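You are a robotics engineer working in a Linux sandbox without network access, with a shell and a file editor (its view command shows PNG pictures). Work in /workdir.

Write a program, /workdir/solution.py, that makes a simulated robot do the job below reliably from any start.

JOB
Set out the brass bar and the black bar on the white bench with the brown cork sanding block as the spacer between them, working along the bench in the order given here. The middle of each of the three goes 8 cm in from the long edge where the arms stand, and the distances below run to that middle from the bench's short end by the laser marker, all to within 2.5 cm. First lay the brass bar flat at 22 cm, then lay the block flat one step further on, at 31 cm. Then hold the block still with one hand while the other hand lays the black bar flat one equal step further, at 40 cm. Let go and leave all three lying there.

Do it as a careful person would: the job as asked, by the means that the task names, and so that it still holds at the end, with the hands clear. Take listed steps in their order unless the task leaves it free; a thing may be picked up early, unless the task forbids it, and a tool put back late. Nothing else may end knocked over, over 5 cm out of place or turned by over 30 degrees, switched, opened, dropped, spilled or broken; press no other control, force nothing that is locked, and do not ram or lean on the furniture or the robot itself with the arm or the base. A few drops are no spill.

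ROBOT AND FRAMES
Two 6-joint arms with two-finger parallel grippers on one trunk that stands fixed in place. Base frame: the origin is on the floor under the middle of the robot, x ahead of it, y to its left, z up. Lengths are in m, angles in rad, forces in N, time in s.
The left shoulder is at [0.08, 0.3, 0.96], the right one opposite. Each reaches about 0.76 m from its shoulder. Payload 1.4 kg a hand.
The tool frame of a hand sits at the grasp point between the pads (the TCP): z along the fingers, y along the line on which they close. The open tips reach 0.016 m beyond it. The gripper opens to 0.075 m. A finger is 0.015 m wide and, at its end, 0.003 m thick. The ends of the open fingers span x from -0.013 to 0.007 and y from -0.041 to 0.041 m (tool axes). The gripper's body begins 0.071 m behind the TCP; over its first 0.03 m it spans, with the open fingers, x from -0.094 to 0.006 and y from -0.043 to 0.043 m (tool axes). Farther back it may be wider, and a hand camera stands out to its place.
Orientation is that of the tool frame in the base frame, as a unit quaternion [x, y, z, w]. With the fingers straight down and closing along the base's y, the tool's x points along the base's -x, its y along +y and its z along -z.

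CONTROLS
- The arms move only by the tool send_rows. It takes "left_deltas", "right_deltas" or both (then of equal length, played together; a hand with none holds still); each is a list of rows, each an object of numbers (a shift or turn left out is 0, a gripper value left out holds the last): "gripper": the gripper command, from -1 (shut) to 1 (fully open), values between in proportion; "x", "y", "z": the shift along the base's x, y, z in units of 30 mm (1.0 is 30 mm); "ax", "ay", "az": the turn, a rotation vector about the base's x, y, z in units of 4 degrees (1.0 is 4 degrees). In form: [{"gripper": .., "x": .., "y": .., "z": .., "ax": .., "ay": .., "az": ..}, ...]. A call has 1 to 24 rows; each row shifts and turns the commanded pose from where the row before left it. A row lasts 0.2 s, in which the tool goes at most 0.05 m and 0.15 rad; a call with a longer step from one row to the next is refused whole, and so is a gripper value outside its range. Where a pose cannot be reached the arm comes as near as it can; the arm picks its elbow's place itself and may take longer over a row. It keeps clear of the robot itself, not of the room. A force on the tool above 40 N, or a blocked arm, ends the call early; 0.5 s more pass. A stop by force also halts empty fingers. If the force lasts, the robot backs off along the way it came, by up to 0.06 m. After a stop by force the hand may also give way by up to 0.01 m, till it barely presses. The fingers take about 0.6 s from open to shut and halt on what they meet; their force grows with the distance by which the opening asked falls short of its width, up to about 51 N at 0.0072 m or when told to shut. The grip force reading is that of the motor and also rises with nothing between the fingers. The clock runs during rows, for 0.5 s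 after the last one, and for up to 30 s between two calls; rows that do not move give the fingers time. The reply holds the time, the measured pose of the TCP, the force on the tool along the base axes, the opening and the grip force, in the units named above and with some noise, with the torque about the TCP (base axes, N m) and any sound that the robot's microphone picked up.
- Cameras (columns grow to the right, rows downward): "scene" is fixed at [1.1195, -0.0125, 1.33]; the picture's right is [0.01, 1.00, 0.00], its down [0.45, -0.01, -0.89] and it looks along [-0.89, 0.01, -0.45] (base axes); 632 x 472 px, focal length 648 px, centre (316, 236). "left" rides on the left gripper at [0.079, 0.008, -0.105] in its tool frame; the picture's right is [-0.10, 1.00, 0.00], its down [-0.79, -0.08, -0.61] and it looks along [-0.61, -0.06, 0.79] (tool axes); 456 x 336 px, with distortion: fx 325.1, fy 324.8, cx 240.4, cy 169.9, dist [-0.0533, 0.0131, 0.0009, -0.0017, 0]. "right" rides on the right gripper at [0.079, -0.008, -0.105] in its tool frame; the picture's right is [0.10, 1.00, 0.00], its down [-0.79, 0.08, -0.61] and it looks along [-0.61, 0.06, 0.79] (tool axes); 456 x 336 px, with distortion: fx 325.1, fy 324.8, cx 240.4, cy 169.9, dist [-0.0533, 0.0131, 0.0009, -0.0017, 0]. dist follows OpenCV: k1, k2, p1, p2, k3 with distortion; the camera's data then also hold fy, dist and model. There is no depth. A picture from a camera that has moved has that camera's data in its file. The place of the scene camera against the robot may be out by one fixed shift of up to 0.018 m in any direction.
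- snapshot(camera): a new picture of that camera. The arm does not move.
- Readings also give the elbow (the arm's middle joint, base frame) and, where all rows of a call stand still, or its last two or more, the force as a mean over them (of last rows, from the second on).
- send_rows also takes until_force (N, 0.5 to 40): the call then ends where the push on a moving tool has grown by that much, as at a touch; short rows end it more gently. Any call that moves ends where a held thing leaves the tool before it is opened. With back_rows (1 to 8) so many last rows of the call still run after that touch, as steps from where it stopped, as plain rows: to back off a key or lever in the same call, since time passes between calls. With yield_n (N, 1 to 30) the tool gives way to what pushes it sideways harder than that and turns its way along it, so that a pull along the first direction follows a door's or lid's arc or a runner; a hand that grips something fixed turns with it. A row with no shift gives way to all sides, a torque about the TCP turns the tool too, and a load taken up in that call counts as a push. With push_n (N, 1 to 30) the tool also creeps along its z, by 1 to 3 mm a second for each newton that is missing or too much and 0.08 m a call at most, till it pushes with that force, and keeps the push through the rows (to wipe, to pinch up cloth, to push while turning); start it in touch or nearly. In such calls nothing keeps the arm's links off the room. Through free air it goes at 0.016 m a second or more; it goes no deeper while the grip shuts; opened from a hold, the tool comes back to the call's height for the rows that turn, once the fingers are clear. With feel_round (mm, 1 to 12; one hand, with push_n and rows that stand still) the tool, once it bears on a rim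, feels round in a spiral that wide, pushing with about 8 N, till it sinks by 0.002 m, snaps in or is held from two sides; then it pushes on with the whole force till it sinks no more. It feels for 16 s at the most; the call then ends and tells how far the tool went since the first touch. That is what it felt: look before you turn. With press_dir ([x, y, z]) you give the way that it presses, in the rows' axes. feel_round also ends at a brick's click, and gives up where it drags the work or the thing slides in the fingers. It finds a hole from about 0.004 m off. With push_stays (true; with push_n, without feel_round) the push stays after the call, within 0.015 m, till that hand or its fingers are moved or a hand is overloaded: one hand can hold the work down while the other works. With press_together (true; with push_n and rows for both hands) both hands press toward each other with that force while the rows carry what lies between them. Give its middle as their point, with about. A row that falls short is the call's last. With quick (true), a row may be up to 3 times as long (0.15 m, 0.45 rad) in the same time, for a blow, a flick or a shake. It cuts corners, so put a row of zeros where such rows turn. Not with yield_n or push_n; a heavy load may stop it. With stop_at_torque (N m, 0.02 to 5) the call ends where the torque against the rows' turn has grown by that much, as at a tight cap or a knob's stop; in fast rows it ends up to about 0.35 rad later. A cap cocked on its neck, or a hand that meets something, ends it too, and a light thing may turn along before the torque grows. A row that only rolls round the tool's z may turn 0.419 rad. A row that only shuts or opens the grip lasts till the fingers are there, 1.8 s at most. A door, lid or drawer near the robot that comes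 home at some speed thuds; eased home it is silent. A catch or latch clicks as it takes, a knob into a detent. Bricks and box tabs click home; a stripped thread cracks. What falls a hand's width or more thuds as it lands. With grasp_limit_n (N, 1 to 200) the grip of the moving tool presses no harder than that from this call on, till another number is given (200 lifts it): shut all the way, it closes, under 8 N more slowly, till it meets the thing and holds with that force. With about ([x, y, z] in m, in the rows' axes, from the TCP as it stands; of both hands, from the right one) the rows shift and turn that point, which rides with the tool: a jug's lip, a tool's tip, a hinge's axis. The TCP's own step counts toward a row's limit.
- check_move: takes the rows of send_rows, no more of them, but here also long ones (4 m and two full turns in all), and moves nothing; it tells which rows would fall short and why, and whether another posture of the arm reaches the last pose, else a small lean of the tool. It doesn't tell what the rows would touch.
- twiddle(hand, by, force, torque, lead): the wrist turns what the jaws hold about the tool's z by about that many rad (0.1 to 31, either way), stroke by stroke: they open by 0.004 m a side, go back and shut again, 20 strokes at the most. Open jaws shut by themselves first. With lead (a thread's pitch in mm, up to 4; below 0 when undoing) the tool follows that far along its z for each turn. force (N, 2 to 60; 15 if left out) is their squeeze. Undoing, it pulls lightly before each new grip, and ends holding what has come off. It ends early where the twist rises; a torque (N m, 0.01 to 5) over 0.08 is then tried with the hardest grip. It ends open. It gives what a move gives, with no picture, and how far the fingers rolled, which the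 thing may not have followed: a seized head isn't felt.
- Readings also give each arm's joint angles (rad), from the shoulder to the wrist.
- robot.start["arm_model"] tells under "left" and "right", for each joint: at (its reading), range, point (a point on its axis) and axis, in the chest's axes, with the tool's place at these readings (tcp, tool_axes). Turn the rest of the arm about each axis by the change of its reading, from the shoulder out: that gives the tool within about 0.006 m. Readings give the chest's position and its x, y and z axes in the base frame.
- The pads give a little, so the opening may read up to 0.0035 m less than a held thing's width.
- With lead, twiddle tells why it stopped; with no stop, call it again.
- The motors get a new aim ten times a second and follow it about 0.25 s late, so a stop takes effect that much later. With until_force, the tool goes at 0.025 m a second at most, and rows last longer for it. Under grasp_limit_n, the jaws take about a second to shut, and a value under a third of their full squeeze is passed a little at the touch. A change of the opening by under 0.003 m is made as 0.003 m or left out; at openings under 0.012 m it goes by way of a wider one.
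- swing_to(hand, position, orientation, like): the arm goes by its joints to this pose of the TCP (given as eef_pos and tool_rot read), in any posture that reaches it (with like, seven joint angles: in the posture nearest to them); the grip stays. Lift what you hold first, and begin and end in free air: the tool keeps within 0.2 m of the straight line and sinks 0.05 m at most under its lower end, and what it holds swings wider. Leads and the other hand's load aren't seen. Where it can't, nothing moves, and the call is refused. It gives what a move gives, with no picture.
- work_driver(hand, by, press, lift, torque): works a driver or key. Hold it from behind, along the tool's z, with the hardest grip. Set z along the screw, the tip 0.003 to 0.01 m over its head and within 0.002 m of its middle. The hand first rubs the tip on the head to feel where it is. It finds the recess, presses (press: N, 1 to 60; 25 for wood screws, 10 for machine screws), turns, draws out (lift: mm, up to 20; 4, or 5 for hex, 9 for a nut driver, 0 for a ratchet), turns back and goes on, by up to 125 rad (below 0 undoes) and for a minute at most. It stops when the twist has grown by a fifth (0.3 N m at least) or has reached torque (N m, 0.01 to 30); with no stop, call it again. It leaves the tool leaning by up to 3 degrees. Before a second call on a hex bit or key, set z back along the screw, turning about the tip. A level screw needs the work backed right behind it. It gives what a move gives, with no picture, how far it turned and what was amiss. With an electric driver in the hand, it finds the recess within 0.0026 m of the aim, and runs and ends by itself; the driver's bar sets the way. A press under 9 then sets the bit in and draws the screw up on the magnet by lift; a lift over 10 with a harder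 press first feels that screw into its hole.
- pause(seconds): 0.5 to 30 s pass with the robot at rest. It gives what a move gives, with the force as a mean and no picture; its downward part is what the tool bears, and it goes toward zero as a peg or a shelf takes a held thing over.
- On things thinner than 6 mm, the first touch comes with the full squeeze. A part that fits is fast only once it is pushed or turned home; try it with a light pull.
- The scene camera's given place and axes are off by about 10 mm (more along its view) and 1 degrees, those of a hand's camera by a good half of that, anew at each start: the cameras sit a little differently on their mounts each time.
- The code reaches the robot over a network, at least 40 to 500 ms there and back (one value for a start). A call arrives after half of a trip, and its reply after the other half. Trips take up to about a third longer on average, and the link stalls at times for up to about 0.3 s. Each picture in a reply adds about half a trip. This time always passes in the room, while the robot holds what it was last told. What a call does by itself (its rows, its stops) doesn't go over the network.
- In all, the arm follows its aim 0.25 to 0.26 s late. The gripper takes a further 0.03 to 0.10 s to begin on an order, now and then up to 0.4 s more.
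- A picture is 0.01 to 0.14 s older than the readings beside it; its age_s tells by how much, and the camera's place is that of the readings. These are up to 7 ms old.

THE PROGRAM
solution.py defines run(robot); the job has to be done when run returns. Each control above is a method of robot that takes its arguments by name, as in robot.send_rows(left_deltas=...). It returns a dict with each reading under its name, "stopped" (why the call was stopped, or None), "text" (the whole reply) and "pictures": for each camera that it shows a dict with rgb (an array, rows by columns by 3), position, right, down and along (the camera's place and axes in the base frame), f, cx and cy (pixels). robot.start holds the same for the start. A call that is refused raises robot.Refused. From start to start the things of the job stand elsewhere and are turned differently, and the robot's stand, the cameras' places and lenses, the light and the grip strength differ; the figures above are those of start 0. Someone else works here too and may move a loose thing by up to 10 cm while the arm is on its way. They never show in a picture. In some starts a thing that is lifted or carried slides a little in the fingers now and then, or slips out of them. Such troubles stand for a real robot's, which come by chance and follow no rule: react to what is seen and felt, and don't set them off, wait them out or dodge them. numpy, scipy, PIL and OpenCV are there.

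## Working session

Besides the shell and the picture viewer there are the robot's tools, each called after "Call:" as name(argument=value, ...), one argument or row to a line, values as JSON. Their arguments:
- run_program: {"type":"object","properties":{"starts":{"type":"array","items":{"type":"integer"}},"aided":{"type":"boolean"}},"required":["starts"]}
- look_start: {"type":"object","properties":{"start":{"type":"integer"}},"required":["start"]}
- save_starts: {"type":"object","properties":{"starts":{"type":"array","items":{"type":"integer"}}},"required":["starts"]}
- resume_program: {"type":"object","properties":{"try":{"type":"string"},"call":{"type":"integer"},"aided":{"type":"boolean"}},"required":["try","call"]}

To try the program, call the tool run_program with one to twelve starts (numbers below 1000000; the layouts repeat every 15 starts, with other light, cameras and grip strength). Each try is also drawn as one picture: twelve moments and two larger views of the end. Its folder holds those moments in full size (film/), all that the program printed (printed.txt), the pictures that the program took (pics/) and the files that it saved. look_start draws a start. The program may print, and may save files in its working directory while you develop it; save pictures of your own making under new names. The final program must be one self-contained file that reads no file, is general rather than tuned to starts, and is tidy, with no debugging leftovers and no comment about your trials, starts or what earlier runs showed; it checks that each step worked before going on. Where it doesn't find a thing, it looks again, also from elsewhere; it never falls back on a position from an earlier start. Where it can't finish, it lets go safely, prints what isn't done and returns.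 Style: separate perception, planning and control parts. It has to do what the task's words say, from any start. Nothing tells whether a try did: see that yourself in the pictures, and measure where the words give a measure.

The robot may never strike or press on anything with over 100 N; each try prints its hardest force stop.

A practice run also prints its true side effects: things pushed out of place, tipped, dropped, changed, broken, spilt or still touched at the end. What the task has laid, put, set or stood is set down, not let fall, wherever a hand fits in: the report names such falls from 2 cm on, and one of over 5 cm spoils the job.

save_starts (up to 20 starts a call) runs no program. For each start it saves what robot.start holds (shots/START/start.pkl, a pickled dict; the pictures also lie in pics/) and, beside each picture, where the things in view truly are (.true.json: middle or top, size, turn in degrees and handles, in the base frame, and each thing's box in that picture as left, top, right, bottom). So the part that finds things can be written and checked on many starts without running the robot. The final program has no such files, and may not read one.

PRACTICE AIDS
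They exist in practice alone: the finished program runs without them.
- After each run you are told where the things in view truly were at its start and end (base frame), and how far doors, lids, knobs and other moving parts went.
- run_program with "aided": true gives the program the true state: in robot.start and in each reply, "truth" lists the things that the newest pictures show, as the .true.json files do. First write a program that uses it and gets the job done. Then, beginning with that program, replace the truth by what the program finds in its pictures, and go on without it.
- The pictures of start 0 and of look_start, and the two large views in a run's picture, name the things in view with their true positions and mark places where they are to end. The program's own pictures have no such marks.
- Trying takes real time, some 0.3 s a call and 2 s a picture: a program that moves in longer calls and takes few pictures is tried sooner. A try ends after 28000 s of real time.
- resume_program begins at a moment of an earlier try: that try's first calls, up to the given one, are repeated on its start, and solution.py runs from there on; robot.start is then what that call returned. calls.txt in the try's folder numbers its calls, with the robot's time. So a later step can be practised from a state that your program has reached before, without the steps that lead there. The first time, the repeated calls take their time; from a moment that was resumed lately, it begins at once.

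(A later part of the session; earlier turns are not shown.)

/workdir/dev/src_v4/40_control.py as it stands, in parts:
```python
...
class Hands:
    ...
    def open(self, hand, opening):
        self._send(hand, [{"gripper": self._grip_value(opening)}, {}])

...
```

```bash
cd /workdir; export OMP_NUM_THREADS=1 OPENBLAS_NUM_THREADS=1; for r in 015_start100 020_start335 019_start315; do echo == $r; grep -B12 -A18 "holding the block" runs/$r/trace.txt | grep -E "left n|>>>|pause" | cut -c1-230; done; python3 - <<'EOF'
import pickle,numpy as np,re
for run in ['015_start100']:
    L=pickle.load(open(f'runs/{run}/log.pkl','rb'))
    for i in range(len(L)-32,len(L)):
        o=L[i][2]
        T=[t for t in o.get('truth',[]) if t['name']=='sanding block']
        if 'left_eef_pos' in o: print(i,L[i][0],list(L[i][1])[:1],np.array(o['left_eef_pos'])*1000,o['left_wrist_force'],o['left_gripper_width'],T[0]['centre'] if T else None,np.round(o['left_joint angles'],3))
EOF
```

```text
== 015_start100
90 114.2 look_at/look_from/travel/move left n 9 cmd [  54.5 -214.4    0.5] got [  49.6 -212.2    1.3] true [356.5  88.8 997.9] lean 20 F [-5.4, 3.4, -2.4] w 0.075 0.0  
92 116.6 lay_beside_held_block/hold_block/take/move left n 7 cmd [105.7  -0.7 -56.6] got [107.7  -2.6 -53. ] true [462.6  85.3 944.7] lean 14 F [-11.9, 5.9, -4.1] w 0.075 0.0  
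94 118.1 lay_beside_held_block/hold_block/take/move left n 3 cmd [  2.    3.5 -13.9] got [  2.    2.8 -12.1] true [465.7  86.7 933.1] lean 13 F [-0.6, 0.0, 0.3] w 0.075 0.1  
95 119.9 hold_block/take/lower/_push left n 6 cmd [ -0.2   0.8 -33.8] got [  1.4   0.5 -33.1] true [467.2  87.1 900.1] lean 13 F [0.8, -0.9, 0.9] w 0.075 0.0  
96 121.6 lay_beside_held_block/hold_block/take/shut left n 2 cmd [0 0 0] got [-0.1  0.  -0.5] true [467.1  87.1 899.5] lean 13 F [4.7, -2.4, 3.6] w 0.0611 49.6  
97 122.5 lay_beside_held_block/hold_block/lower/_push left n 1 cmd [ 1.4 -0.3 -4.2] got [ 0.1  0.  -0.4] true [467.3  87.1 899.1] lean 13 F [3.5, -0.9, 5.4] w 0.0611 49.3  
98 123.3 hold_block/lower/_press/_push left n 1 cmd [ 0.  0. -5.] got [-0.2 -0.3  0. ] true [467.1  86.8 899.1] lean 13 F [8.1, -4.4, 7.1] w 0.0611 49.9  
>>> holding the block
108 135.9 release/release/ease/_push left n 2 cmd [0. 0. 9.] got [0.1 0.3 0.3] true [467.3  87.3 899.3] lean 13 F [-6.5, 2.6, 1.0] w 0.0611 49.9  
109 137.1 lay_beside_held_block/release/release/open left n 2 cmd [0 0 0] got [ 0.1 -0.1  0. ] true [467.4  87.2 899.3] lean 13 F [-5.5, 3.9, -0.3] w 0.075 0.0  
110 138.9 release/release/move_level/move left n 6 cmd [-22.7  -0.2  45.8] got [-22.9   2.9  30.4] true [444.6  90.4 929.9] lean 11 F [0.7, -0.1, -1.5] w 0.075 0.1  
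111 139.9 release/release/move_level/move left n 2 cmd [-0.2 -3.3 15.1] got [ 0.5 -5.1 17.8] true [445.1  85.3 947.5] lean 13 F [10.3, -4.6, 2.6] w 0.075 0.1  
112 142.8 make_way_for/rest/travel/move left n 11 cmd [-142.6  215.3   50.9] got [-140.1  213.5   55.9] true [ 302.4  298.1 1004.3] lean 6 F [3.2, -1.1, 1.2] w 0.075 0.0  
>>> the black bar lies 39.9 cm from the end and 8.5 cm from the edge
== 020_start335
212 312.6 hold_block/take/last_look/move left n 7 cmd [104.3 -12.8 -55.8] got [100.6 -13.4 -54.5] true [509.5  33.4 944.5] lean 31 F [-4.8, 3.4, -0.9] w 0.075 0.1  
214 314.3 lay_beside_held_block/hold_block/take/move left n 3 cmd [  7.8   3.3 -11.4] got [ 11.    1.5 -10.5] true [521.5  32.4 933.8] lean 32 F [-4.7, 1.4, -0.7] w 0.075 0.1  
215 315.2 hold_block/take/settle/move left n 1 cmd [-3.2  1.8 -0.9] got [-3.1  3.6 -6.6] true [518.3  35.9 927.4] lean 31 F [-10.1, 7.2, -2.7] w 0.075 0.0  
216 316.1 hold_block/take/settle/move left n 1 cmd [-0.1 -1.8  5.7] got [-0.2 -1.   4.1] true [518.1  34.9 931.5] lean 31 F [-3.4, 1.5, -1.5] w 0.075 0.2  
217 318.1 hold_block/take/lower/_push left n 6 cmd [ -0.   -0.7 -30.4] got [  0.3  -0.6 -31.9] true [518.6  34.2 899.5] lean 31 F [4.4, -4.7, 1.3] w 0.075 0.0  
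218 319.9 lay_beside_held_block/hold_block/take/shut left n 2 cmd [0 0 0] got [-0.2  0.2 -0.4] true [518.4  34.4 899.1] lean 31 F [-1.9, 0.8, 0.4] w 0.0611 55.2  
219 321.0 lay_beside_held_block/hold_block/lower/_push left n 2 cmd [ 0.3  0.4 -6. ] got [ 0.3  0.1 -0.1] true [518.7  34.5 899. ] lean 31 F [3.2, -3.2, 1.6] w 0.0611 55.2  
220 321.9 hold_block/lower/_press/_push left n 1 cmd [ 0.  0. -5.] got [0.  0.2 0.1] true [518.7  34.7 899.1] lean 31 F [-1.1, 0.5, 3.4] w 0.0611 54.9  
>>> holding the block
230 335.5 release/release/ease/_push left n 2 cmd [0.  0.  9.1] got [-0.9  0.6  2.1] true [517.7  35.1 901.2] lean 31 F [-8.1, 6.0, -2.5] w 0.0611 55.3  
231 337.7 lay_beside_held_block/release/release/open left n 2 cmd [0 0 0] got [ 0.  -0.7  0.8] true [517.7  34.4 902. ] lean 31 F [0.2, -1.3, -0.1] w 0.075 0.0  
232 339.6 release/release/move_level/move left n 6 cmd [-23.6   0.   48.7] got [-21.9   2.3  37.1] true [495.6  36.5 939.3] lean 30 F [0.6, 0.2, -2.7] w 0.075 0.1  
233 340.5 release/release/move_level/move left n 1 cmd [-0.8 -2.3  8.7] got [ 0.8 -1.2 10.2] true [496.4  35.3 949.4] lean 31 F [4.6, -2.5, -0.8] w 0.075 0.1  
234 344.0 make_way_for/rest/travel/move left n 14 cmd [-193.1  270.3   48.2] got [-191.1  265.    59.6] true [ 301.8  294.9 1012.5] lean 6 F [5.5, -1.1, 3.3] w 0.075 0.1  
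>>> the black bar lies 40.1 cm from the end and 8.5 cm from the edge
== 019_start315
163 212.8 look_at/look_from/travel/move left n 13 cmd [  58.5 -309.9   -1.6] got [  57.9 -308.1    1.6] true [359.8  -7.3 995.6] lean 22 F [-1.6, 3.5, -1.7] w 0.075 0.0  
165 215.3 lay_beside_held_block/hold_block/take/move left n 7 cmd [100.6 -12.5 -57.5] got [ 96.4 -15.3 -57. ] true [458.5 -21.7 938.1] lean 31 F [-5.3, 4.5, -0.8] w 0.075 0.1  
167 216.9 lay_beside_held_block/hold_block/take/move left n 3 cmd [  9.5   4.6 -10.6] got [11.7  3.2 -7.2] true [470.2 -20.2 930.9] lean 31 F [-1.5, -0.3, 0.6] w 0.075 0.1  
168 217.7 hold_block/take/settle/move left n 1 cmd [-2.2  1.4 -3.4] got [ 0.1  0.7 -5.9] true [470.3 -19.5 925. ] lean 31 F [-4.8, 2.3, -1.0] w 0.075 0.1  
169 219.3 hold_block/take/lower/_push left n 5 cmd [ -2.4   0.8 -29.5] got [ -2.2   2.  -29. ] true [468.2 -17.6 896. ] lean 31 F [2.4, -2.2, 1.5] w 0.075 0.0  
170 221.1 lay_beside_held_block/hold_block/take/shut left n 2 cmd [0 0 0] got [-0.6  0.1 -0.2] true [467.6 -17.5 895.8] lean 31 F [-0.2, 0.6, 1.2] w 0.0612 50.9  
171 222.1 lay_beside_held_block/hold_block/lower/_push left n 1 cmd [-0.6  1.4 -3.9] got [ 0.1  0.7 -0.2] true [467.7 -16.8 895.6] lean 31 F [-3.8, 3.3, 1.6] w 0.0612 51.4  
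172 222.9 hold_block/lower/_press/_push left n 1 cmd [ 0.  0. -5.] got [ 0.  -0.3 -0.4] true [467.7 -17.1 895.2] lean 31 F [2.2, -3.4, 5.1] w 0.0612 50.6  
>>> holding the block
182 235.3 release/release/ease/_push left n 2 cmd [0.  0.  8.5] got [-0.5 -0.5  0.6] true [467.5 -17.6 895.7] lean 31 F [-4.5, 5.4, -1.0] w 0.0612 50.7  
183 236.5 lay_beside_held_block/release/release/open left n 2 cmd [0 0 0] got [0.3 0.4 0. ] true [467.8 -17.2 895.7] lean 31 F [-2.1, 2.4, 0.5] w 0.075 0.1  
184 238.3 release/release/move_level/move left n 6 cmd [-22.6   0.4  46.4] got [-23.4   4.3  33.3] true [444.2 -12.9 929. ] lean 30 F [6.0, -4.5, 0.5] w 0.075 0.1  
185 239.3 release/release/move_level/move left n 2 cmd [ 0.4 -4.2 12.5] got [-0.2 -4.4 14.7] true [444.1 -17.3 943.7] lean 32 F [6.1, -3.8, 0.6] w 0.075 0.0  
186 242.8 make_way_for/rest/travel/move left n 14 cmd [-143.2  317.    50.5] got [-139.2  315.8   54.9] true [ 303.6  298.7 1000.2] lean 6 F [2.2, -0.5, -0.2] w 0.075 0.0  
>>> the black bar lies 40.0 cm from the end and 8.6 cm from the edge
88 send_rows ['right_deltas'] [308.9 292.9 996.6] [2.6, -0.6, 0.8] 0.075 [0.426, 0.082, 0.89] [-0.002 -0.019  0.     1.766  1.286  1.534  0.03 ]
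89 send_rows ['right_deltas'] [308.7 292.9 996.7] [3.0, -1.4, 0.5] 0.075 [0.426, 0.082, 0.89] [-0.002 -0.019  0.     1.766  1.286  1.534  0.03 ]
90 send_rows ['left_deltas'] [358.3  80.7 998. ] [-5.4, 3.4, -2.4] 0.075 [0.426, 0.082, 0.89] [0.63  0.239 0.    1.478 1.129 1.719 0.628]
92 send_rows ['left_deltas'] [466.   78.1 945. ] [-11.9, 5.9, -4.1] 0.075 [0.426, 0.082, 0.89] [0.476 0.726 0.    0.962 1.227 1.63  0.496]
94 send_rows ['left_deltas'] [468.   80.9 932.9] [-0.6, 0.0, 0.3] 0.075 [0.426, 0.082, 0.89] [0.468 0.737 0.    0.991 1.197 1.627 0.492]
95 send_rows ['left_deltas'] [469.4  81.4 899.8] [0.8, -0.9, 0.9] 0.075 [0.426, 0.082, 0.89] [0.466 0.745 0.    1.107 1.077 1.627 0.487]
96 send_rows ['left_deltas'] [469.3  81.4 899.3] [4.7, -2.4, 3.6] 0.0611 [0.426, 0.082, 0.89] [0.464 0.745 0.    1.11  1.073 1.623 0.483]
97 send_rows ['left_deltas'] [469.4  81.4 898.9] [3.5, -0.9, 5.4] 0.0611 [0.426, 0.082, 0.89] [0.466 0.745 0.    1.11  1.072 1.623 0.483]
98 send_rows ['left_deltas'] [469.2  81.1 898.9] [8.1, -4.4, 7.1] 0.0611 [0.426, 0.082, 0.89] [0.466 0.744 0.    1.114 1.07  1.623 0.483]
99 send_rows ['right_deltas'] [469.3  81.3 898.8] [4.5, -2.8, 7.8] 0.0611 [0.426, 0.082, 0.89] [0.466 0.742 0.    1.117 1.066 1.623 0.482]
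100 send_rows ['right_deltas'] [469.3  81.3 898.8] [6.0, -3.1, 7.2] 0.0611 [0.426, 0.082, 0.89] [0.466 0.742 0.    1.117 1.066 1.623 0.482]
101 send_rows ['right_deltas'] [469.3  81.3 898.8] [4.1, -2.5, 7.6] 0.0611 [0.426, 0.082, 0.89] [0.466 0.742 0.    1.117 1.066 1.623 0.482]
102 send_rows ['right_deltas'] [469.3  81.3 898.8] [5.4, -2.7, 5.9] 0.0611 [0.426, 0.082, 0.89] [0.466 0.742 0.    1.117 1.066 1.623 0.482]
103 send_rows ['right_deltas'] [469.3  81.3 898.8] [4.1, -2.5, 7.1] 0.0611 [0.426, 0.082, 0.89] [0.466 0.742 0.    1.117 1.066 1.623 0.482]
104 send_rows ['right_deltas'] [469.3  81.3 898.8] [4.2, -3.1, 6.7] 0.0611 [0.426, 0.082, 0.89] [0.466 0.742 0.    1.117 1.066 1.623 0.482]
105 send_rows ['right_deltas'] [469.3  81.3 898.8] [4.5, -2.4, 7.6] 0.0611 [0.426, 0.082, 0.89] [0.466 0.742 0.    1.117 1.066 1.623 0.482]
106 send_rows ['right_deltas'] [469.3  81.3 898.8] [4.4, -2.7, 6.3] 0.0611 [0.426, 0.082, 0.89] [0.466 0.742 0.    1.117 1.066 1.623 0.482]
107 send_rows ['right_deltas'] [469.4  81.3 898.8] [4.4, -2.0, 6.7] 0.0611 [0.427, 0.082, 0.89] [0.466 0.742 0.    1.119 1.065 1.623 0.482]
108 send_rows ['left_deltas'] [469.5  81.6 899.1] [-6.5, 2.6, 1.0] 0.0611 [0.427, 0.082, 0.89] [0.464 0.745 0.    1.11  1.072 1.623 0.482]
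109 send_rows ['left_deltas'] [469.6  81.5 899.1] [-5.5, 3.9, -0.3] 0.075 [0.427, 0.088, 0.89] [0.464 0.745 0.    1.11  1.072 1.623 0.482]
110 send_rows ['left_deltas'] [446.7  84.4 929.5] [0.7, -0.1, -1.5] 0.075 [0.427, 0.088, 0.89] [0.482 0.679 0.    1.098 1.185 1.623 0.492]
111 send_rows ['left_deltas'] [447.2  79.3 947.3] [10.3, -4.6, 2.6] 0.075 [0.427, 0.088, 0.89] [0.49  0.649 0.    1.08  1.196 1.623 0.506]
112 send_rows ['left_deltas'] [ 307.1  292.8 1003.2] [3.2, -1.1, 1.2] 0.075 [0.427, 0.088, 0.89] [-0.007 -0.026  0.     1.747  1.311  1.522  0.023]
113 send_rows ['right_deltas'] [ 307.1  292.7 1003.2] [1.8, -0.7, 0.9] 0.075 [0.427, 0.088, 0.89] [-0.007 -0.026  0.     1.747  1.311  1.522  0.023]
115 send_rows ['right_deltas'] [ 307.   292.8 1003.2] [2.4, -0.5, 1.1] 0.075 [0.427, 0.088, 0.89] [-0.007 -0.026  0.     1.747  1.311  1.522  0.023]
117 send_rows ['left_deltas'] [357.1  81.8 999.9] [-3.6, 4.2, -2.0] 0.075 [0.427, 0.088, 0.89] [0.628 0.229 0.    1.484 1.129 1.714 0.63 ]
119 send_rows ['left_deltas'] [310.4 292.1 995.3] [2.2, -1.1, 1.1] 0.075 [0.427, 0.088, 0.89] [ 0.003 -0.009  0.     1.761  1.286  1.538  0.031]
```

```bash
cd /workdir; python3 - <<'EOF'
import cv2,numpy as np,glob,os
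rows=[]
for r in ['021_start409','022_start6280','022_start8714','023_start21601','023_start54905']:
    fs=sorted(glob.glob(f'runs/{r}/pics/*.png'))
    sc=[i for i,f in enumerate(fs) if f.endswith('scene.png')]
    k=sc[2]
    ims=[cv2.resize(cv2.imread(f),(340,250)) for f in fs[k-1:k+3]]
    rows.append(np.hstack(ims))
cv2.imwrite('dev/v.png',np.vstack(rows))
EOF
```

```text
(no output)
```

View /workdir/dev/v.png

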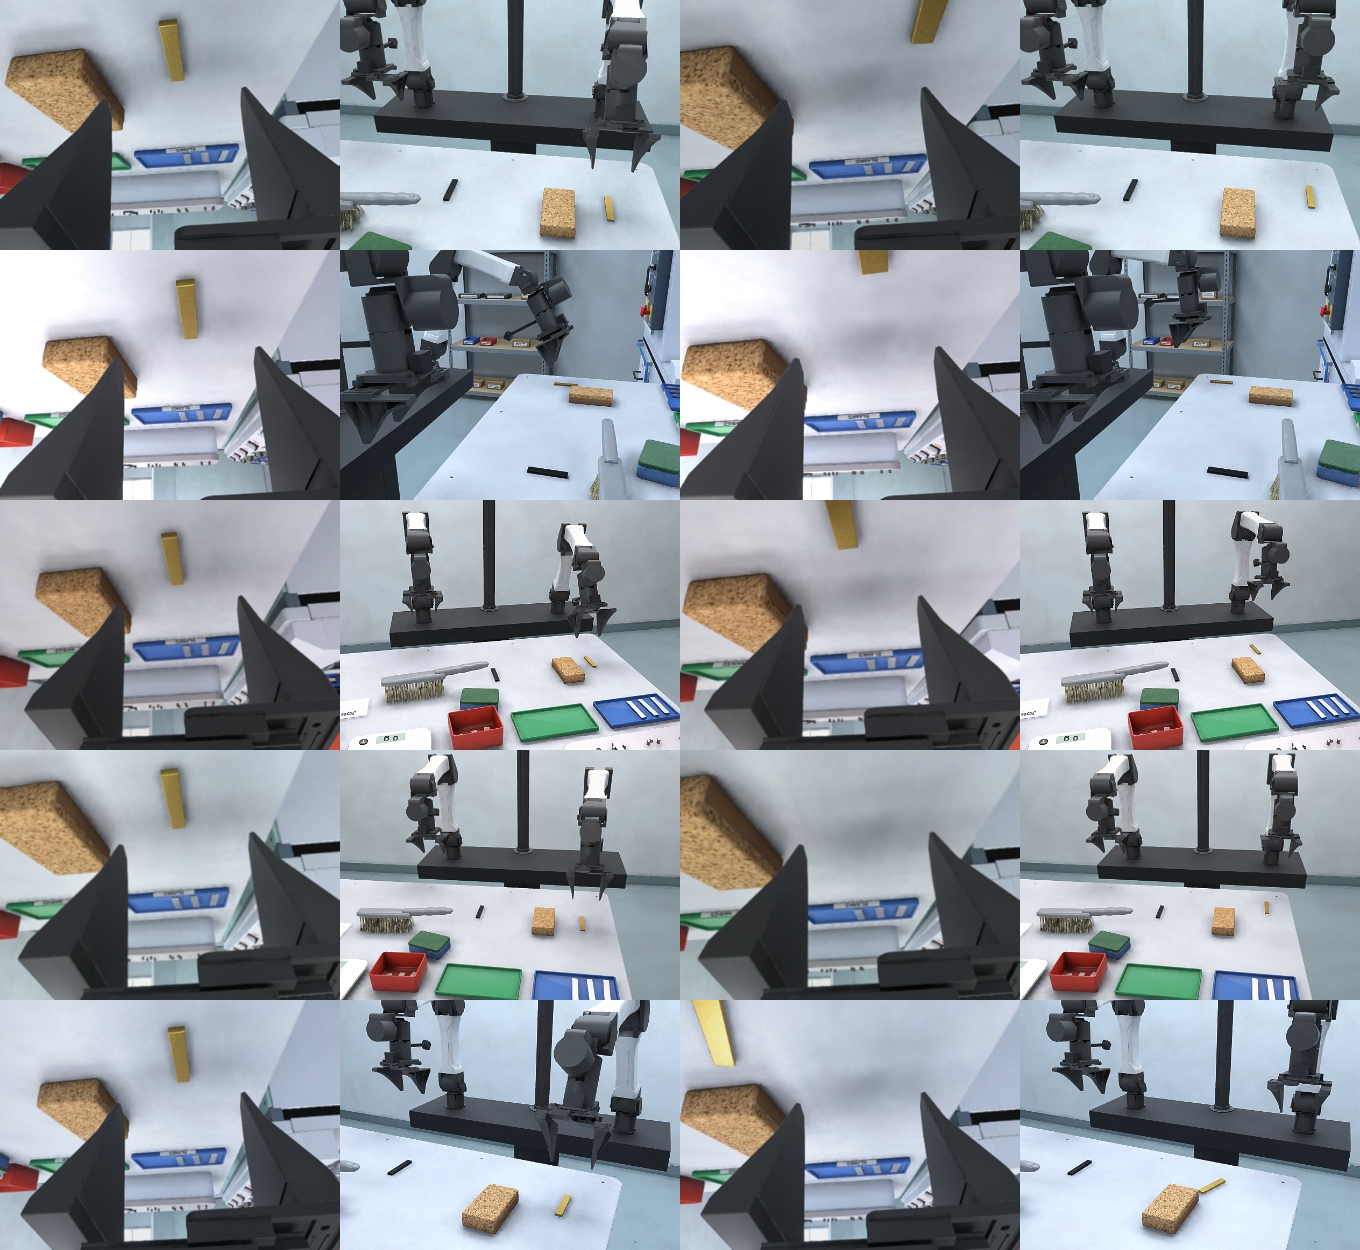

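Call:
run_program(
  starts=[200000,231457,262918,294371,325839,357296,388744,420212,451665,483123,514586,546049],
)

```text
start 200000: the program ran to its end; ended at 180 s after 119 calls; force stops 0; side effects: none; picture: runs/024_start200000/film.png
truly, at the start (base frame, m): brass bar middle [0.557, 0.241, 0.878], turned -90.0 degrees; sanding block middle [0.631, 0.126, 0.89], turned 0.0 degrees; black aluminium bar middle [0.557, -0.145, 0.878], turned -90.0 degrees; bench brush middle [0.692, -0.27, 0.914], turned -87.0 degrees
truly, at the end (base frame, m): brass bar middle [0.478, 0.121, 0.878], turned -90.0 degrees; sanding block middle [0.478, 0.033, 0.89], turned 0.0 degrees; black aluminium bar middle [0.484, -0.059, 0.878], turned -90.0 degrees; bench brush middle [0.692, -0.27, 0.914], turned -87.0 degrees
[ 64.3 s] the brass bar lies 21.8 cm from the end and 7.9 cm from the edge
[104.7 s] the cork block lies 30.5 cm from the end and 7.8 cm from the edge
[149.7 s] holding the block
[175.5 s] the black bar lies 39.7 cm from the end and 8.4 cm from the edge
[179.2 s] done: the brass bar lies 21.8 cm from the end and 7.8 cm from the edge
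[179.2 s] done: the cork block lies 30.5 cm from the end and 7.8 cm from the edge
[179.2 s] done: the black bar lies 39.8 cm from the end and 8.4 cm from the edge

start 231457: the program ran to its end; ended at 149 s after 119 calls; force stops 0; side effects: none; picture: runs/024_start231457/film.png
truly, at the start (base frame, m): brass bar middle [0.553, 0.237, 0.878], turned -90.0 degrees; sanding block middle [0.576, 0.14, 0.89], turned 0.0 degrees; black aluminium bar middle [0.531, -0.288, 0.878], turned -90.0 degrees; bench brush middle [0.642, -0.27, 0.914], turned -87.0 degrees; sponge middle [0.73, -0.17, 0.891]
truly, at the end (base frame, m): brass bar middle [0.431, 0.117, 0.878], turned -90.0 degrees; white bench top top [0.7, -0.29, 0.875], turned -90.0 degrees; sanding block middle [0.429, 0.024, 0.89], turned -1.0 degrees; black aluminium bar middle [0.431, -0.058, 0.878], turned -89.0 degrees; bench brush middle [0.642, -0.27, 0.914], turned -87.0 degrees
[ 26.4 s] looking for the brass bar
[ 56.4 s] the brass bar lies 22.2 cm from the end and 8.2 cm from the edge
[ 88.7 s] the cork block lies 31.3 cm from the end and 7.9 cm from the edge
[122.9 s] holding the block
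[145.9 s] the black bar lies 39.4 cm from the end and 8.1 cm from the edge
[149.3 s] done: the brass bar lies 22.0 cm from the end and 8.1 cm from the edge
[149.3 s] done: the cork block lies 31.3 cm from the end and 7.9 cm from the edge
[149.3 s] done: the black bar lies 39.4 cm from the end and 8.1 cm from the edge

start 262918: the program ran to its end; ended at 178 s after 132 calls; force stops 0; side effects: none; picture: runs/024_start262918/film.png
truly, at the start (base frame, m): brass bar middle [0.414, 0.248, 0.878], turned -90.0 degrees; sanding block middle [0.439, 0.123, 0.89], turned 0.0 degrees; black aluminium bar middle [0.407, -0.142, 0.878], turned -90.0 degrees; bench brush middle [0.592, -0.27, 0.914], turned -87.0 degrees; index card middle [0.63, -0.51, 0.876], turned -88.0 degrees
truly, at the end (base frame, m): brass bar middle [0.383, 0.118, 0.878], turned -90.0 degrees; white bench top top [0.65, -0.29, 0.875], turned -90.0 degrees; sanding block middle [0.377, 0.033, 0.89], turned 0.0 degrees; black aluminium bar middle [0.385, -0.056, 0.878], turned -89.0 degrees; bench brush middle [0.592, -0.27, 0.914], turned -87.0 degrees; sponge middle [0.68, -0.17, 0.891]
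[ 23.4 s] moving the cork block aside
[ 82.4 s] the brass bar lies 22.1 cm from the end and 8.5 cm from the edge
[116.1 s] the cork block lies 30.7 cm from the end and 7.8 cm from the edge
[150.9 s] holding the block
[173.9 s] the black bar lies 39.6 cm from the end and 8.6 cm from the edge
[177.5 s] done: the brass bar lies 22.0 cm from the end and 8.4 cm from the edge
[177.5 s] done: the cork block lies 30.6 cm from the end and 7.8 cm from the edge
[177.5 s] done: the black bar lies 39.6 cm from the end and 8.6 cm from the edge

start 294371: the program ran to its end; ended at 153 s after 123 calls; force stops 0; side effects: none; picture: runs/024_start294371/film.png
truly, at the start (base frame, m): brass bar middle [0.531, 0.296, 0.878], turned -90.0 degrees; sanding block middle [0.589, 0.186, 0.89], turned 0.0 degrees; black aluminium bar middle [0.533, -0.214, 0.878], turned -90.0 degrees; bench brush middle [0.692, -0.22, 0.914], turned -87.0 degrees
truly, at the end (base frame, m): brass bar middle [0.48, 0.168, 0.878], turned -90.0 degrees; white bench top top [0.75, -0.24, 0.875], turned -90.0 degrees; sanding block middle [0.477, 0.083, 0.89], turned 0.0 degrees; black aluminium bar middle [0.483, -0.002, 0.878], turned -88.0 degrees; bench brush middle [0.692, -0.22, 0.914], turned -87.0 degrees
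[ 30.2 s] the brass bar doesn't show under the hand
[ 62.7 s] the brass bar lies 22.2 cm from the end and 8.1 cm from the edge
[ 93.7 s] the cork block lies 30.9 cm from the end and 7.8 cm from the edge
[127.5 s] holding the block
[148.6 s] the black bar lies 39.4 cm from the end and 8.3 cm from the edge
[152.4 s] done: the brass bar lies 22.2 cm from the end and 8.0 cm from the edge
[152.4 s] done: the cork block lies 31.0 cm from the end and 7.7 cm from the edge
[152.4 s] done: the black bar lies 39.4 cm from the end and 8.3 cm from the edge

start 325839: the program ran to its end; ended at 168 s after 135 calls; force stops 0; side effects: none; picture: runs/024_start325839/film.png
truly, at the start (base frame, m): brass bar middle [0.524, 0.22, 0.878], turned -90.0 degrees; white bench top top [0.65, -0.29, 0.875], turned -90.0 degrees; sanding block middle [0.552, 0.137, 0.89], turned 0.0 degrees; black aluminium bar middle [0.508, -0.111, 0.878], turned -90.0 degrees; bench brush middle [0.592, -0.27, 0.914], turned -87.0 degrees; index card middle [0.63, -0.51, 0.876], turned -88.0 degrees
truly, at the end (base frame, m): 
[ 38.2 s] the left hand was stopped (stopped in row 4 (left hand): the held thing left the tool; the commanded pose is now the measured one)
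[ 75.7 s] the brass bar lies 22.5 cm from the end and 8.0 cm from the edge
[108.2 s] the cork block lies 31.0 cm from the end and 7.8 cm from the edge
[141.7 s] holding the block
[164.4 s] the black bar lies 39.7 cm from the end and 8.4 cm from the edge
[167.6 s] done: the brass bar lies 22.5 cm from the end and 8.0 cm from the edge
[167.6 s] done: the cork block lies 31.1 cm from the end and 7.8 cm from the edge
[167.6 s] done: the black bar lies 39.7 cm from the end and 8.4 cm from the edge

start 357296: the program ran to its end; ended at 169 s after 139 calls; force stops 0; side effects: none; picture: runs/024_start357296/film.png
truly, at the start (base frame, m): brass bar middle [0.531, 0.296, 0.878], turned -90.0 degrees; sanding block middle [0.589, 0.186, 0.89], turned 0.0 degrees; black aluminium bar middle [0.533, -0.214, 0.878], turned -90.0 degrees; bench brush middle [0.692, -0.22, 0.914], turned -87.0 degrees
truly, at the end (base frame, m): brass bar middle [0.482, 0.167, 0.878], turned 90.0 degrees; white bench top top [0.75, -0.24, 0.875], turned -90.0 degrees; sanding block middle [0.487, 0.08, 0.89], turned -3.0 degrees; black aluminium bar middle [0.483, -0.006, 0.878], turned -90.0 degrees; bench brush middle [0.692, -0.22, 0.914], turned -87.0 degrees
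[ 41.3 s] the left hand was stopped (stopped in row 6 (left hand): the held thing left the tool; the commanded pose is now the measured one)
[ 73.4 s] the brass bar lies 22.2 cm from the end and 8.4 cm from the edge
[110.6 s] the cork block lies 30.9 cm from the end and 8.6 cm from the edge
[143.4 s] holding the block
[164.9 s] the black bar lies 39.5 cm from the end and 8.4 cm from the edge
[168.5 s] done: the brass bar lies 22.1 cm from the end and 8.2 cm from the edge
[168.5 s] done: the cork block lies 30.9 cm from the end and 8.6 cm from the edge
[168.5 s] done: the black bar lies 39.6 cm from the end and 8.4 cm from the edge

start 388744: the program ran to its end; ended at 163 s after 117 calls; force stops 0; side effects: none; picture: runs/024_start388744/film.png
truly, at the start (base frame, m): brass bar middle [0.536, 0.267, 0.878], turned -90.0 degrees; sanding block middle [0.573, 0.167, 0.89], turned 0.0 degrees; black aluminium bar middle [0.523, -0.063, 0.878], turned -90.0 degrees; bench brush middle [0.642, -0.22, 0.914], turned -87.0 degrees
truly, at the end (base frame, m): brass bar middle [0.427, 0.167, 0.878], turned -90.0 degrees; white bench top top [0.7, -0.24, 0.875], turned -90.0 degrees; sanding block middle [0.427, 0.08, 0.89], turned 1.0 degrees; black aluminium bar middle [0.434, -0.011, 0.878], turned -90.0 degrees; bench brush middle [0.642, -0.22, 0.914], turned -87.0 degrees; index card middle [0.68, -0.46, 0.876], turned -88.0 degrees
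[ 30.1 s] looking for the brass bar
[ 64.0 s] the brass bar lies 22.2 cm from the end and 7.9 cm from the edge
[ 97.2 s] the cork block lies 30.8 cm from the end and 7.7 cm from the edge
[135.9 s] holding the block
[158.6 s] the black bar lies 39.9 cm from the end and 8.4 cm from the edge
[162.4 s] done: the brass bar lies 22.1 cm from the end and 7.8 cm from the edge
[162.4 s] done: the cork block lies 30.9 cm from the end and 7.6 cm from the edge
[162.4 s] done: the black bar lies 39.9 cm from the end and 8.4 cm from the edge

start 420212: the program ran to its end; ended at 164 s after 127 calls; force stops 0; side effects: none; picture: runs/024_start420212/film.png
truly, at the start (base frame, m): brass bar middle [0.525, 0.226, 0.878], turned -90.0 degrees; sanding block middle [0.573, 0.122, 0.89], turned 0.0 degrees; black aluminium bar middle [0.504, -0.105, 0.878], turned -90.0 degrees; bench brush middle [0.642, -0.27, 0.914], turned -87.0 degrees; sponge middle [0.73, -0.17, 0.891]
truly, at the end (base frame, m): brass bar middle [0.43, 0.119, 0.878], turned -89.0 degrees; white bench top top [0.7, -0.29, 0.875], turned -90.0 degrees; sanding block middle [0.429, 0.032, 0.89], turned 1.0 degrees; black aluminium bar middle [0.434, -0.06, 0.878], turned -89.0 degrees; bench brush middle [0.642, -0.27, 0.914], turned -87.0 degrees
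[ 30.1 s] the brass bar has been moved from under the hand
[ 67.0 s] the brass bar lies 22.1 cm from the end and 8.2 cm from the edge
[101.3 s] the cork block lies 31.0 cm from the end and 8.1 cm from the edge
[136.9 s] holding the block
[160.4 s] the black bar lies 40.1 cm from the end and 8.5 cm from the edge
[163.7 s] done: the brass bar lies 22.0 cm from the end and 8.1 cm from the edge
[163.7 s] done: the cork block lies 31.0 cm from the end and 8.0 cm from the edge
[163.7 s] done: the black bar lies 40.0 cm from the end and 8.5 cm from the edge

start 451665: the program ran to its end; ended at 268 s after 169 calls; force stops 0; side effects: none; picture: runs/024_start451665/film.png
truly, at the start (base frame, m): brass bar middle [0.509, 0.174, 0.878], turned -90.0 degrees; sanding block middle [0.577, 0.1, 0.89], turned 0.0 degrees; black aluminium bar middle [0.542, -0.143, 0.878], turned -90.0 degrees; bench brush middle [0.642, -0.32, 0.914], turned -87.0 degrees; sponge middle [0.73, -0.22, 0.891]
truly, at the end (base frame, m): brass bar middle [0.43, 0.067, 0.878], turned -90.0 degrees; white bench top top [0.7, -0.34, 0.875], turned -90.0 degrees; sanding block middle [0.427, -0.019, 0.89], turned 0.0 degrees; black aluminium bar middle [0.434, -0.113, 0.878], turned -89.0 degrees; bench brush middle [0.642, -0.32, 0.914], turned -87.0 degrees; sponge middle [0.73, -0.22, 0.891]
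[ 69.2 s] the brass bar lies 22.1 cm from the end and 8.1 cm from the edge
[110.4 s] the cork block lies 30.6 cm from the end and 7.7 cm from the edge
[143.7 s] the cork block doesn't show under the hand
[165.1 s] the cork block has been moved to 36.2 cm from the end and 9.2 cm from the edge
[198.4 s] the cork block lies 30.8 cm from the end and 7.7 cm from the edge
[237.4 s] holding the block
[264.0 s] the black bar lies 40.1 cm from the end and 8.4 cm from the edge
[267.5 s] done: the brass bar lies 22.1 cm from the end and 8.0 cm from the edge
[267.5 s] done: the cork block lies 30.8 cm from the end and 7.8 cm from the edge
[267.5 s] done: the black bar lies 40.1 cm from the end and 8.4 cm from the edge

start 483123: the program ran to its end; ended at 143 s after 117 calls; force stops 0; side effects: none; picture: runs/024_start483123/film.png
truly, at the start (base frame, m): brass bar middle [0.541, 0.266, 0.878], turned -90.0 degrees; sanding block middle [0.6, 0.189, 0.89], turned 0.0 degrees; black aluminium bar middle [0.561, -0.189, 0.878], turned -90.0 degrees; bench brush middle [0.642, -0.22, 0.914], turned -87.0 degrees
truly, at the end (base frame, m): brass bar middle [0.429, 0.17, 0.878], turned -90.0 degrees; sanding block middle [0.427, 0.082, 0.89], turned 0.0 degrees; black aluminium bar middle [0.433, -0.006, 0.878], turned -90.0 degrees; bench brush middle [0.642, -0.22, 0.914], turned -87.0 degrees; index card middle [0.68, -0.46, 0.876], turned -88.0 degrees
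truly, parts that move: parts scale tare button slides from 0 (shut) to 2 (open) mm: -0 at the start, -0 to -0 on the way, -0 at the end
[ 54.3 s] the brass bar lies 22.0 cm from the end and 8.1 cm from the edge
[ 85.5 s] the cork block lies 30.8 cm from the end and 7.8 cm from the edge
[117.8 s] holding the block
[139.3 s] the black bar lies 39.5 cm from the end and 8.4 cm from the edge
[142.6 s] done: the brass bar lies 22.0 cm from the end and 8.0 cm from the edge
[142.6 s] done: the cork block lies 30.8 cm from the end and 7.7 cm from the edge
[142.6 s] done: the black bar lies 39.5 cm from the end and 8.3 cm from the edge

start 514586: the program ran to its end; ended at 165 s after 130 calls; force stops 0; side effects: none; picture: runs/024_start514586/film.png
truly, at the start (base frame, m): brass bar middle [0.531, 0.296, 0.878], turned -90.0 degrees; sanding block middle [0.589, 0.186, 0.89], turned 0.0 degrees; black aluminium bar middle [0.533, -0.214, 0.878], turned -90.0 degrees; bench brush middle [0.692, -0.22, 0.914], turned -87.0 degrees
truly, at the end (base frame, m): brass bar middle [0.48, 0.17, 0.878], turned -90.0 degrees; sanding block middle [0.48, 0.082, 0.89], turned 0.0 degrees; black aluminium bar middle [0.483, -0.006, 0.878], turned -89.0 degrees; bench brush middle [0.692, -0.22, 0.914], turned -87.0 degrees
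[ 54.7 s] the brass bar lies 22.0 cm from the end and 8.1 cm from the edge
[ 84.1 s] the cork block lies 30.7 cm from the end and 7.9 cm from the edge
[ 96.7 s] the black bar doesn't show under the hand
[134.6 s] holding the block
[155.8 s] the black bar lies 39.5 cm from the end and 8.4 cm from the edge
[164.6 s] done: the brass bar lies 22.0 cm from the end and 8.0 cm from the edge
[164.6 s] done: the cork block lies 30.7 cm from the end and 7.9 cm from the edge
[164.6 s] done: the black bar lies 39.6 cm from the end and 8.3 cm from the edge

start 546049: the program ran to its end; ended at 157 s after 125 calls; force stops 0; side effects: none; picture: runs/024_start546049/film.png
truly, at the start (base frame, m): brass bar middle [0.536, 0.267, 0.878], turned -90.0 degrees; sanding block middle [0.573, 0.167, 0.89], turned 0.0 degrees; black aluminium bar middle [0.523, -0.063, 0.878], turned -90.0 degrees; bench brush middle [0.642, -0.22, 0.914], turned -87.0 degrees
truly, at the end (base frame, m): brass bar middle [0.431, 0.167, 0.878], turned -90.0 degrees; sanding block middle [0.426, 0.081, 0.89], turned 0.0 degrees; black aluminium bar middle [0.437, -0.006, 0.878], turned -90.0 degrees; bench brush middle [0.642, -0.22, 0.914], turned -87.0 degrees; index card middle [0.68, -0.46, 0.876], turned -88.0 degrees
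truly, parts that move: parts scale tare button slides from 0 (shut) to 2 (open) mm: -0 at the start, -0 to -0 on the way, -0 at the end
[ 54.9 s] the brass bar lies 22.2 cm from the end and 8.2 cm from the edge
[ 84.3 s] the cork block lies 30.8 cm from the end and 7.7 cm from the edge
[ 93.0 s] the black bar doesn't show under the hand
[129.9 s] holding the block
[153.6 s] the black bar lies 39.4 cm from the end and 8.7 cm from the edge
[157.1 s] done: the brass bar lies 22.1 cm from the end and 8.1 cm from the edge
[157.1 s] done: the cork block lies 30.8 cm from the end and 7.7 cm from the edge
[157.1 s] done: the black bar lies 39.5 cm from the end and 8.7 cm from the edge
```

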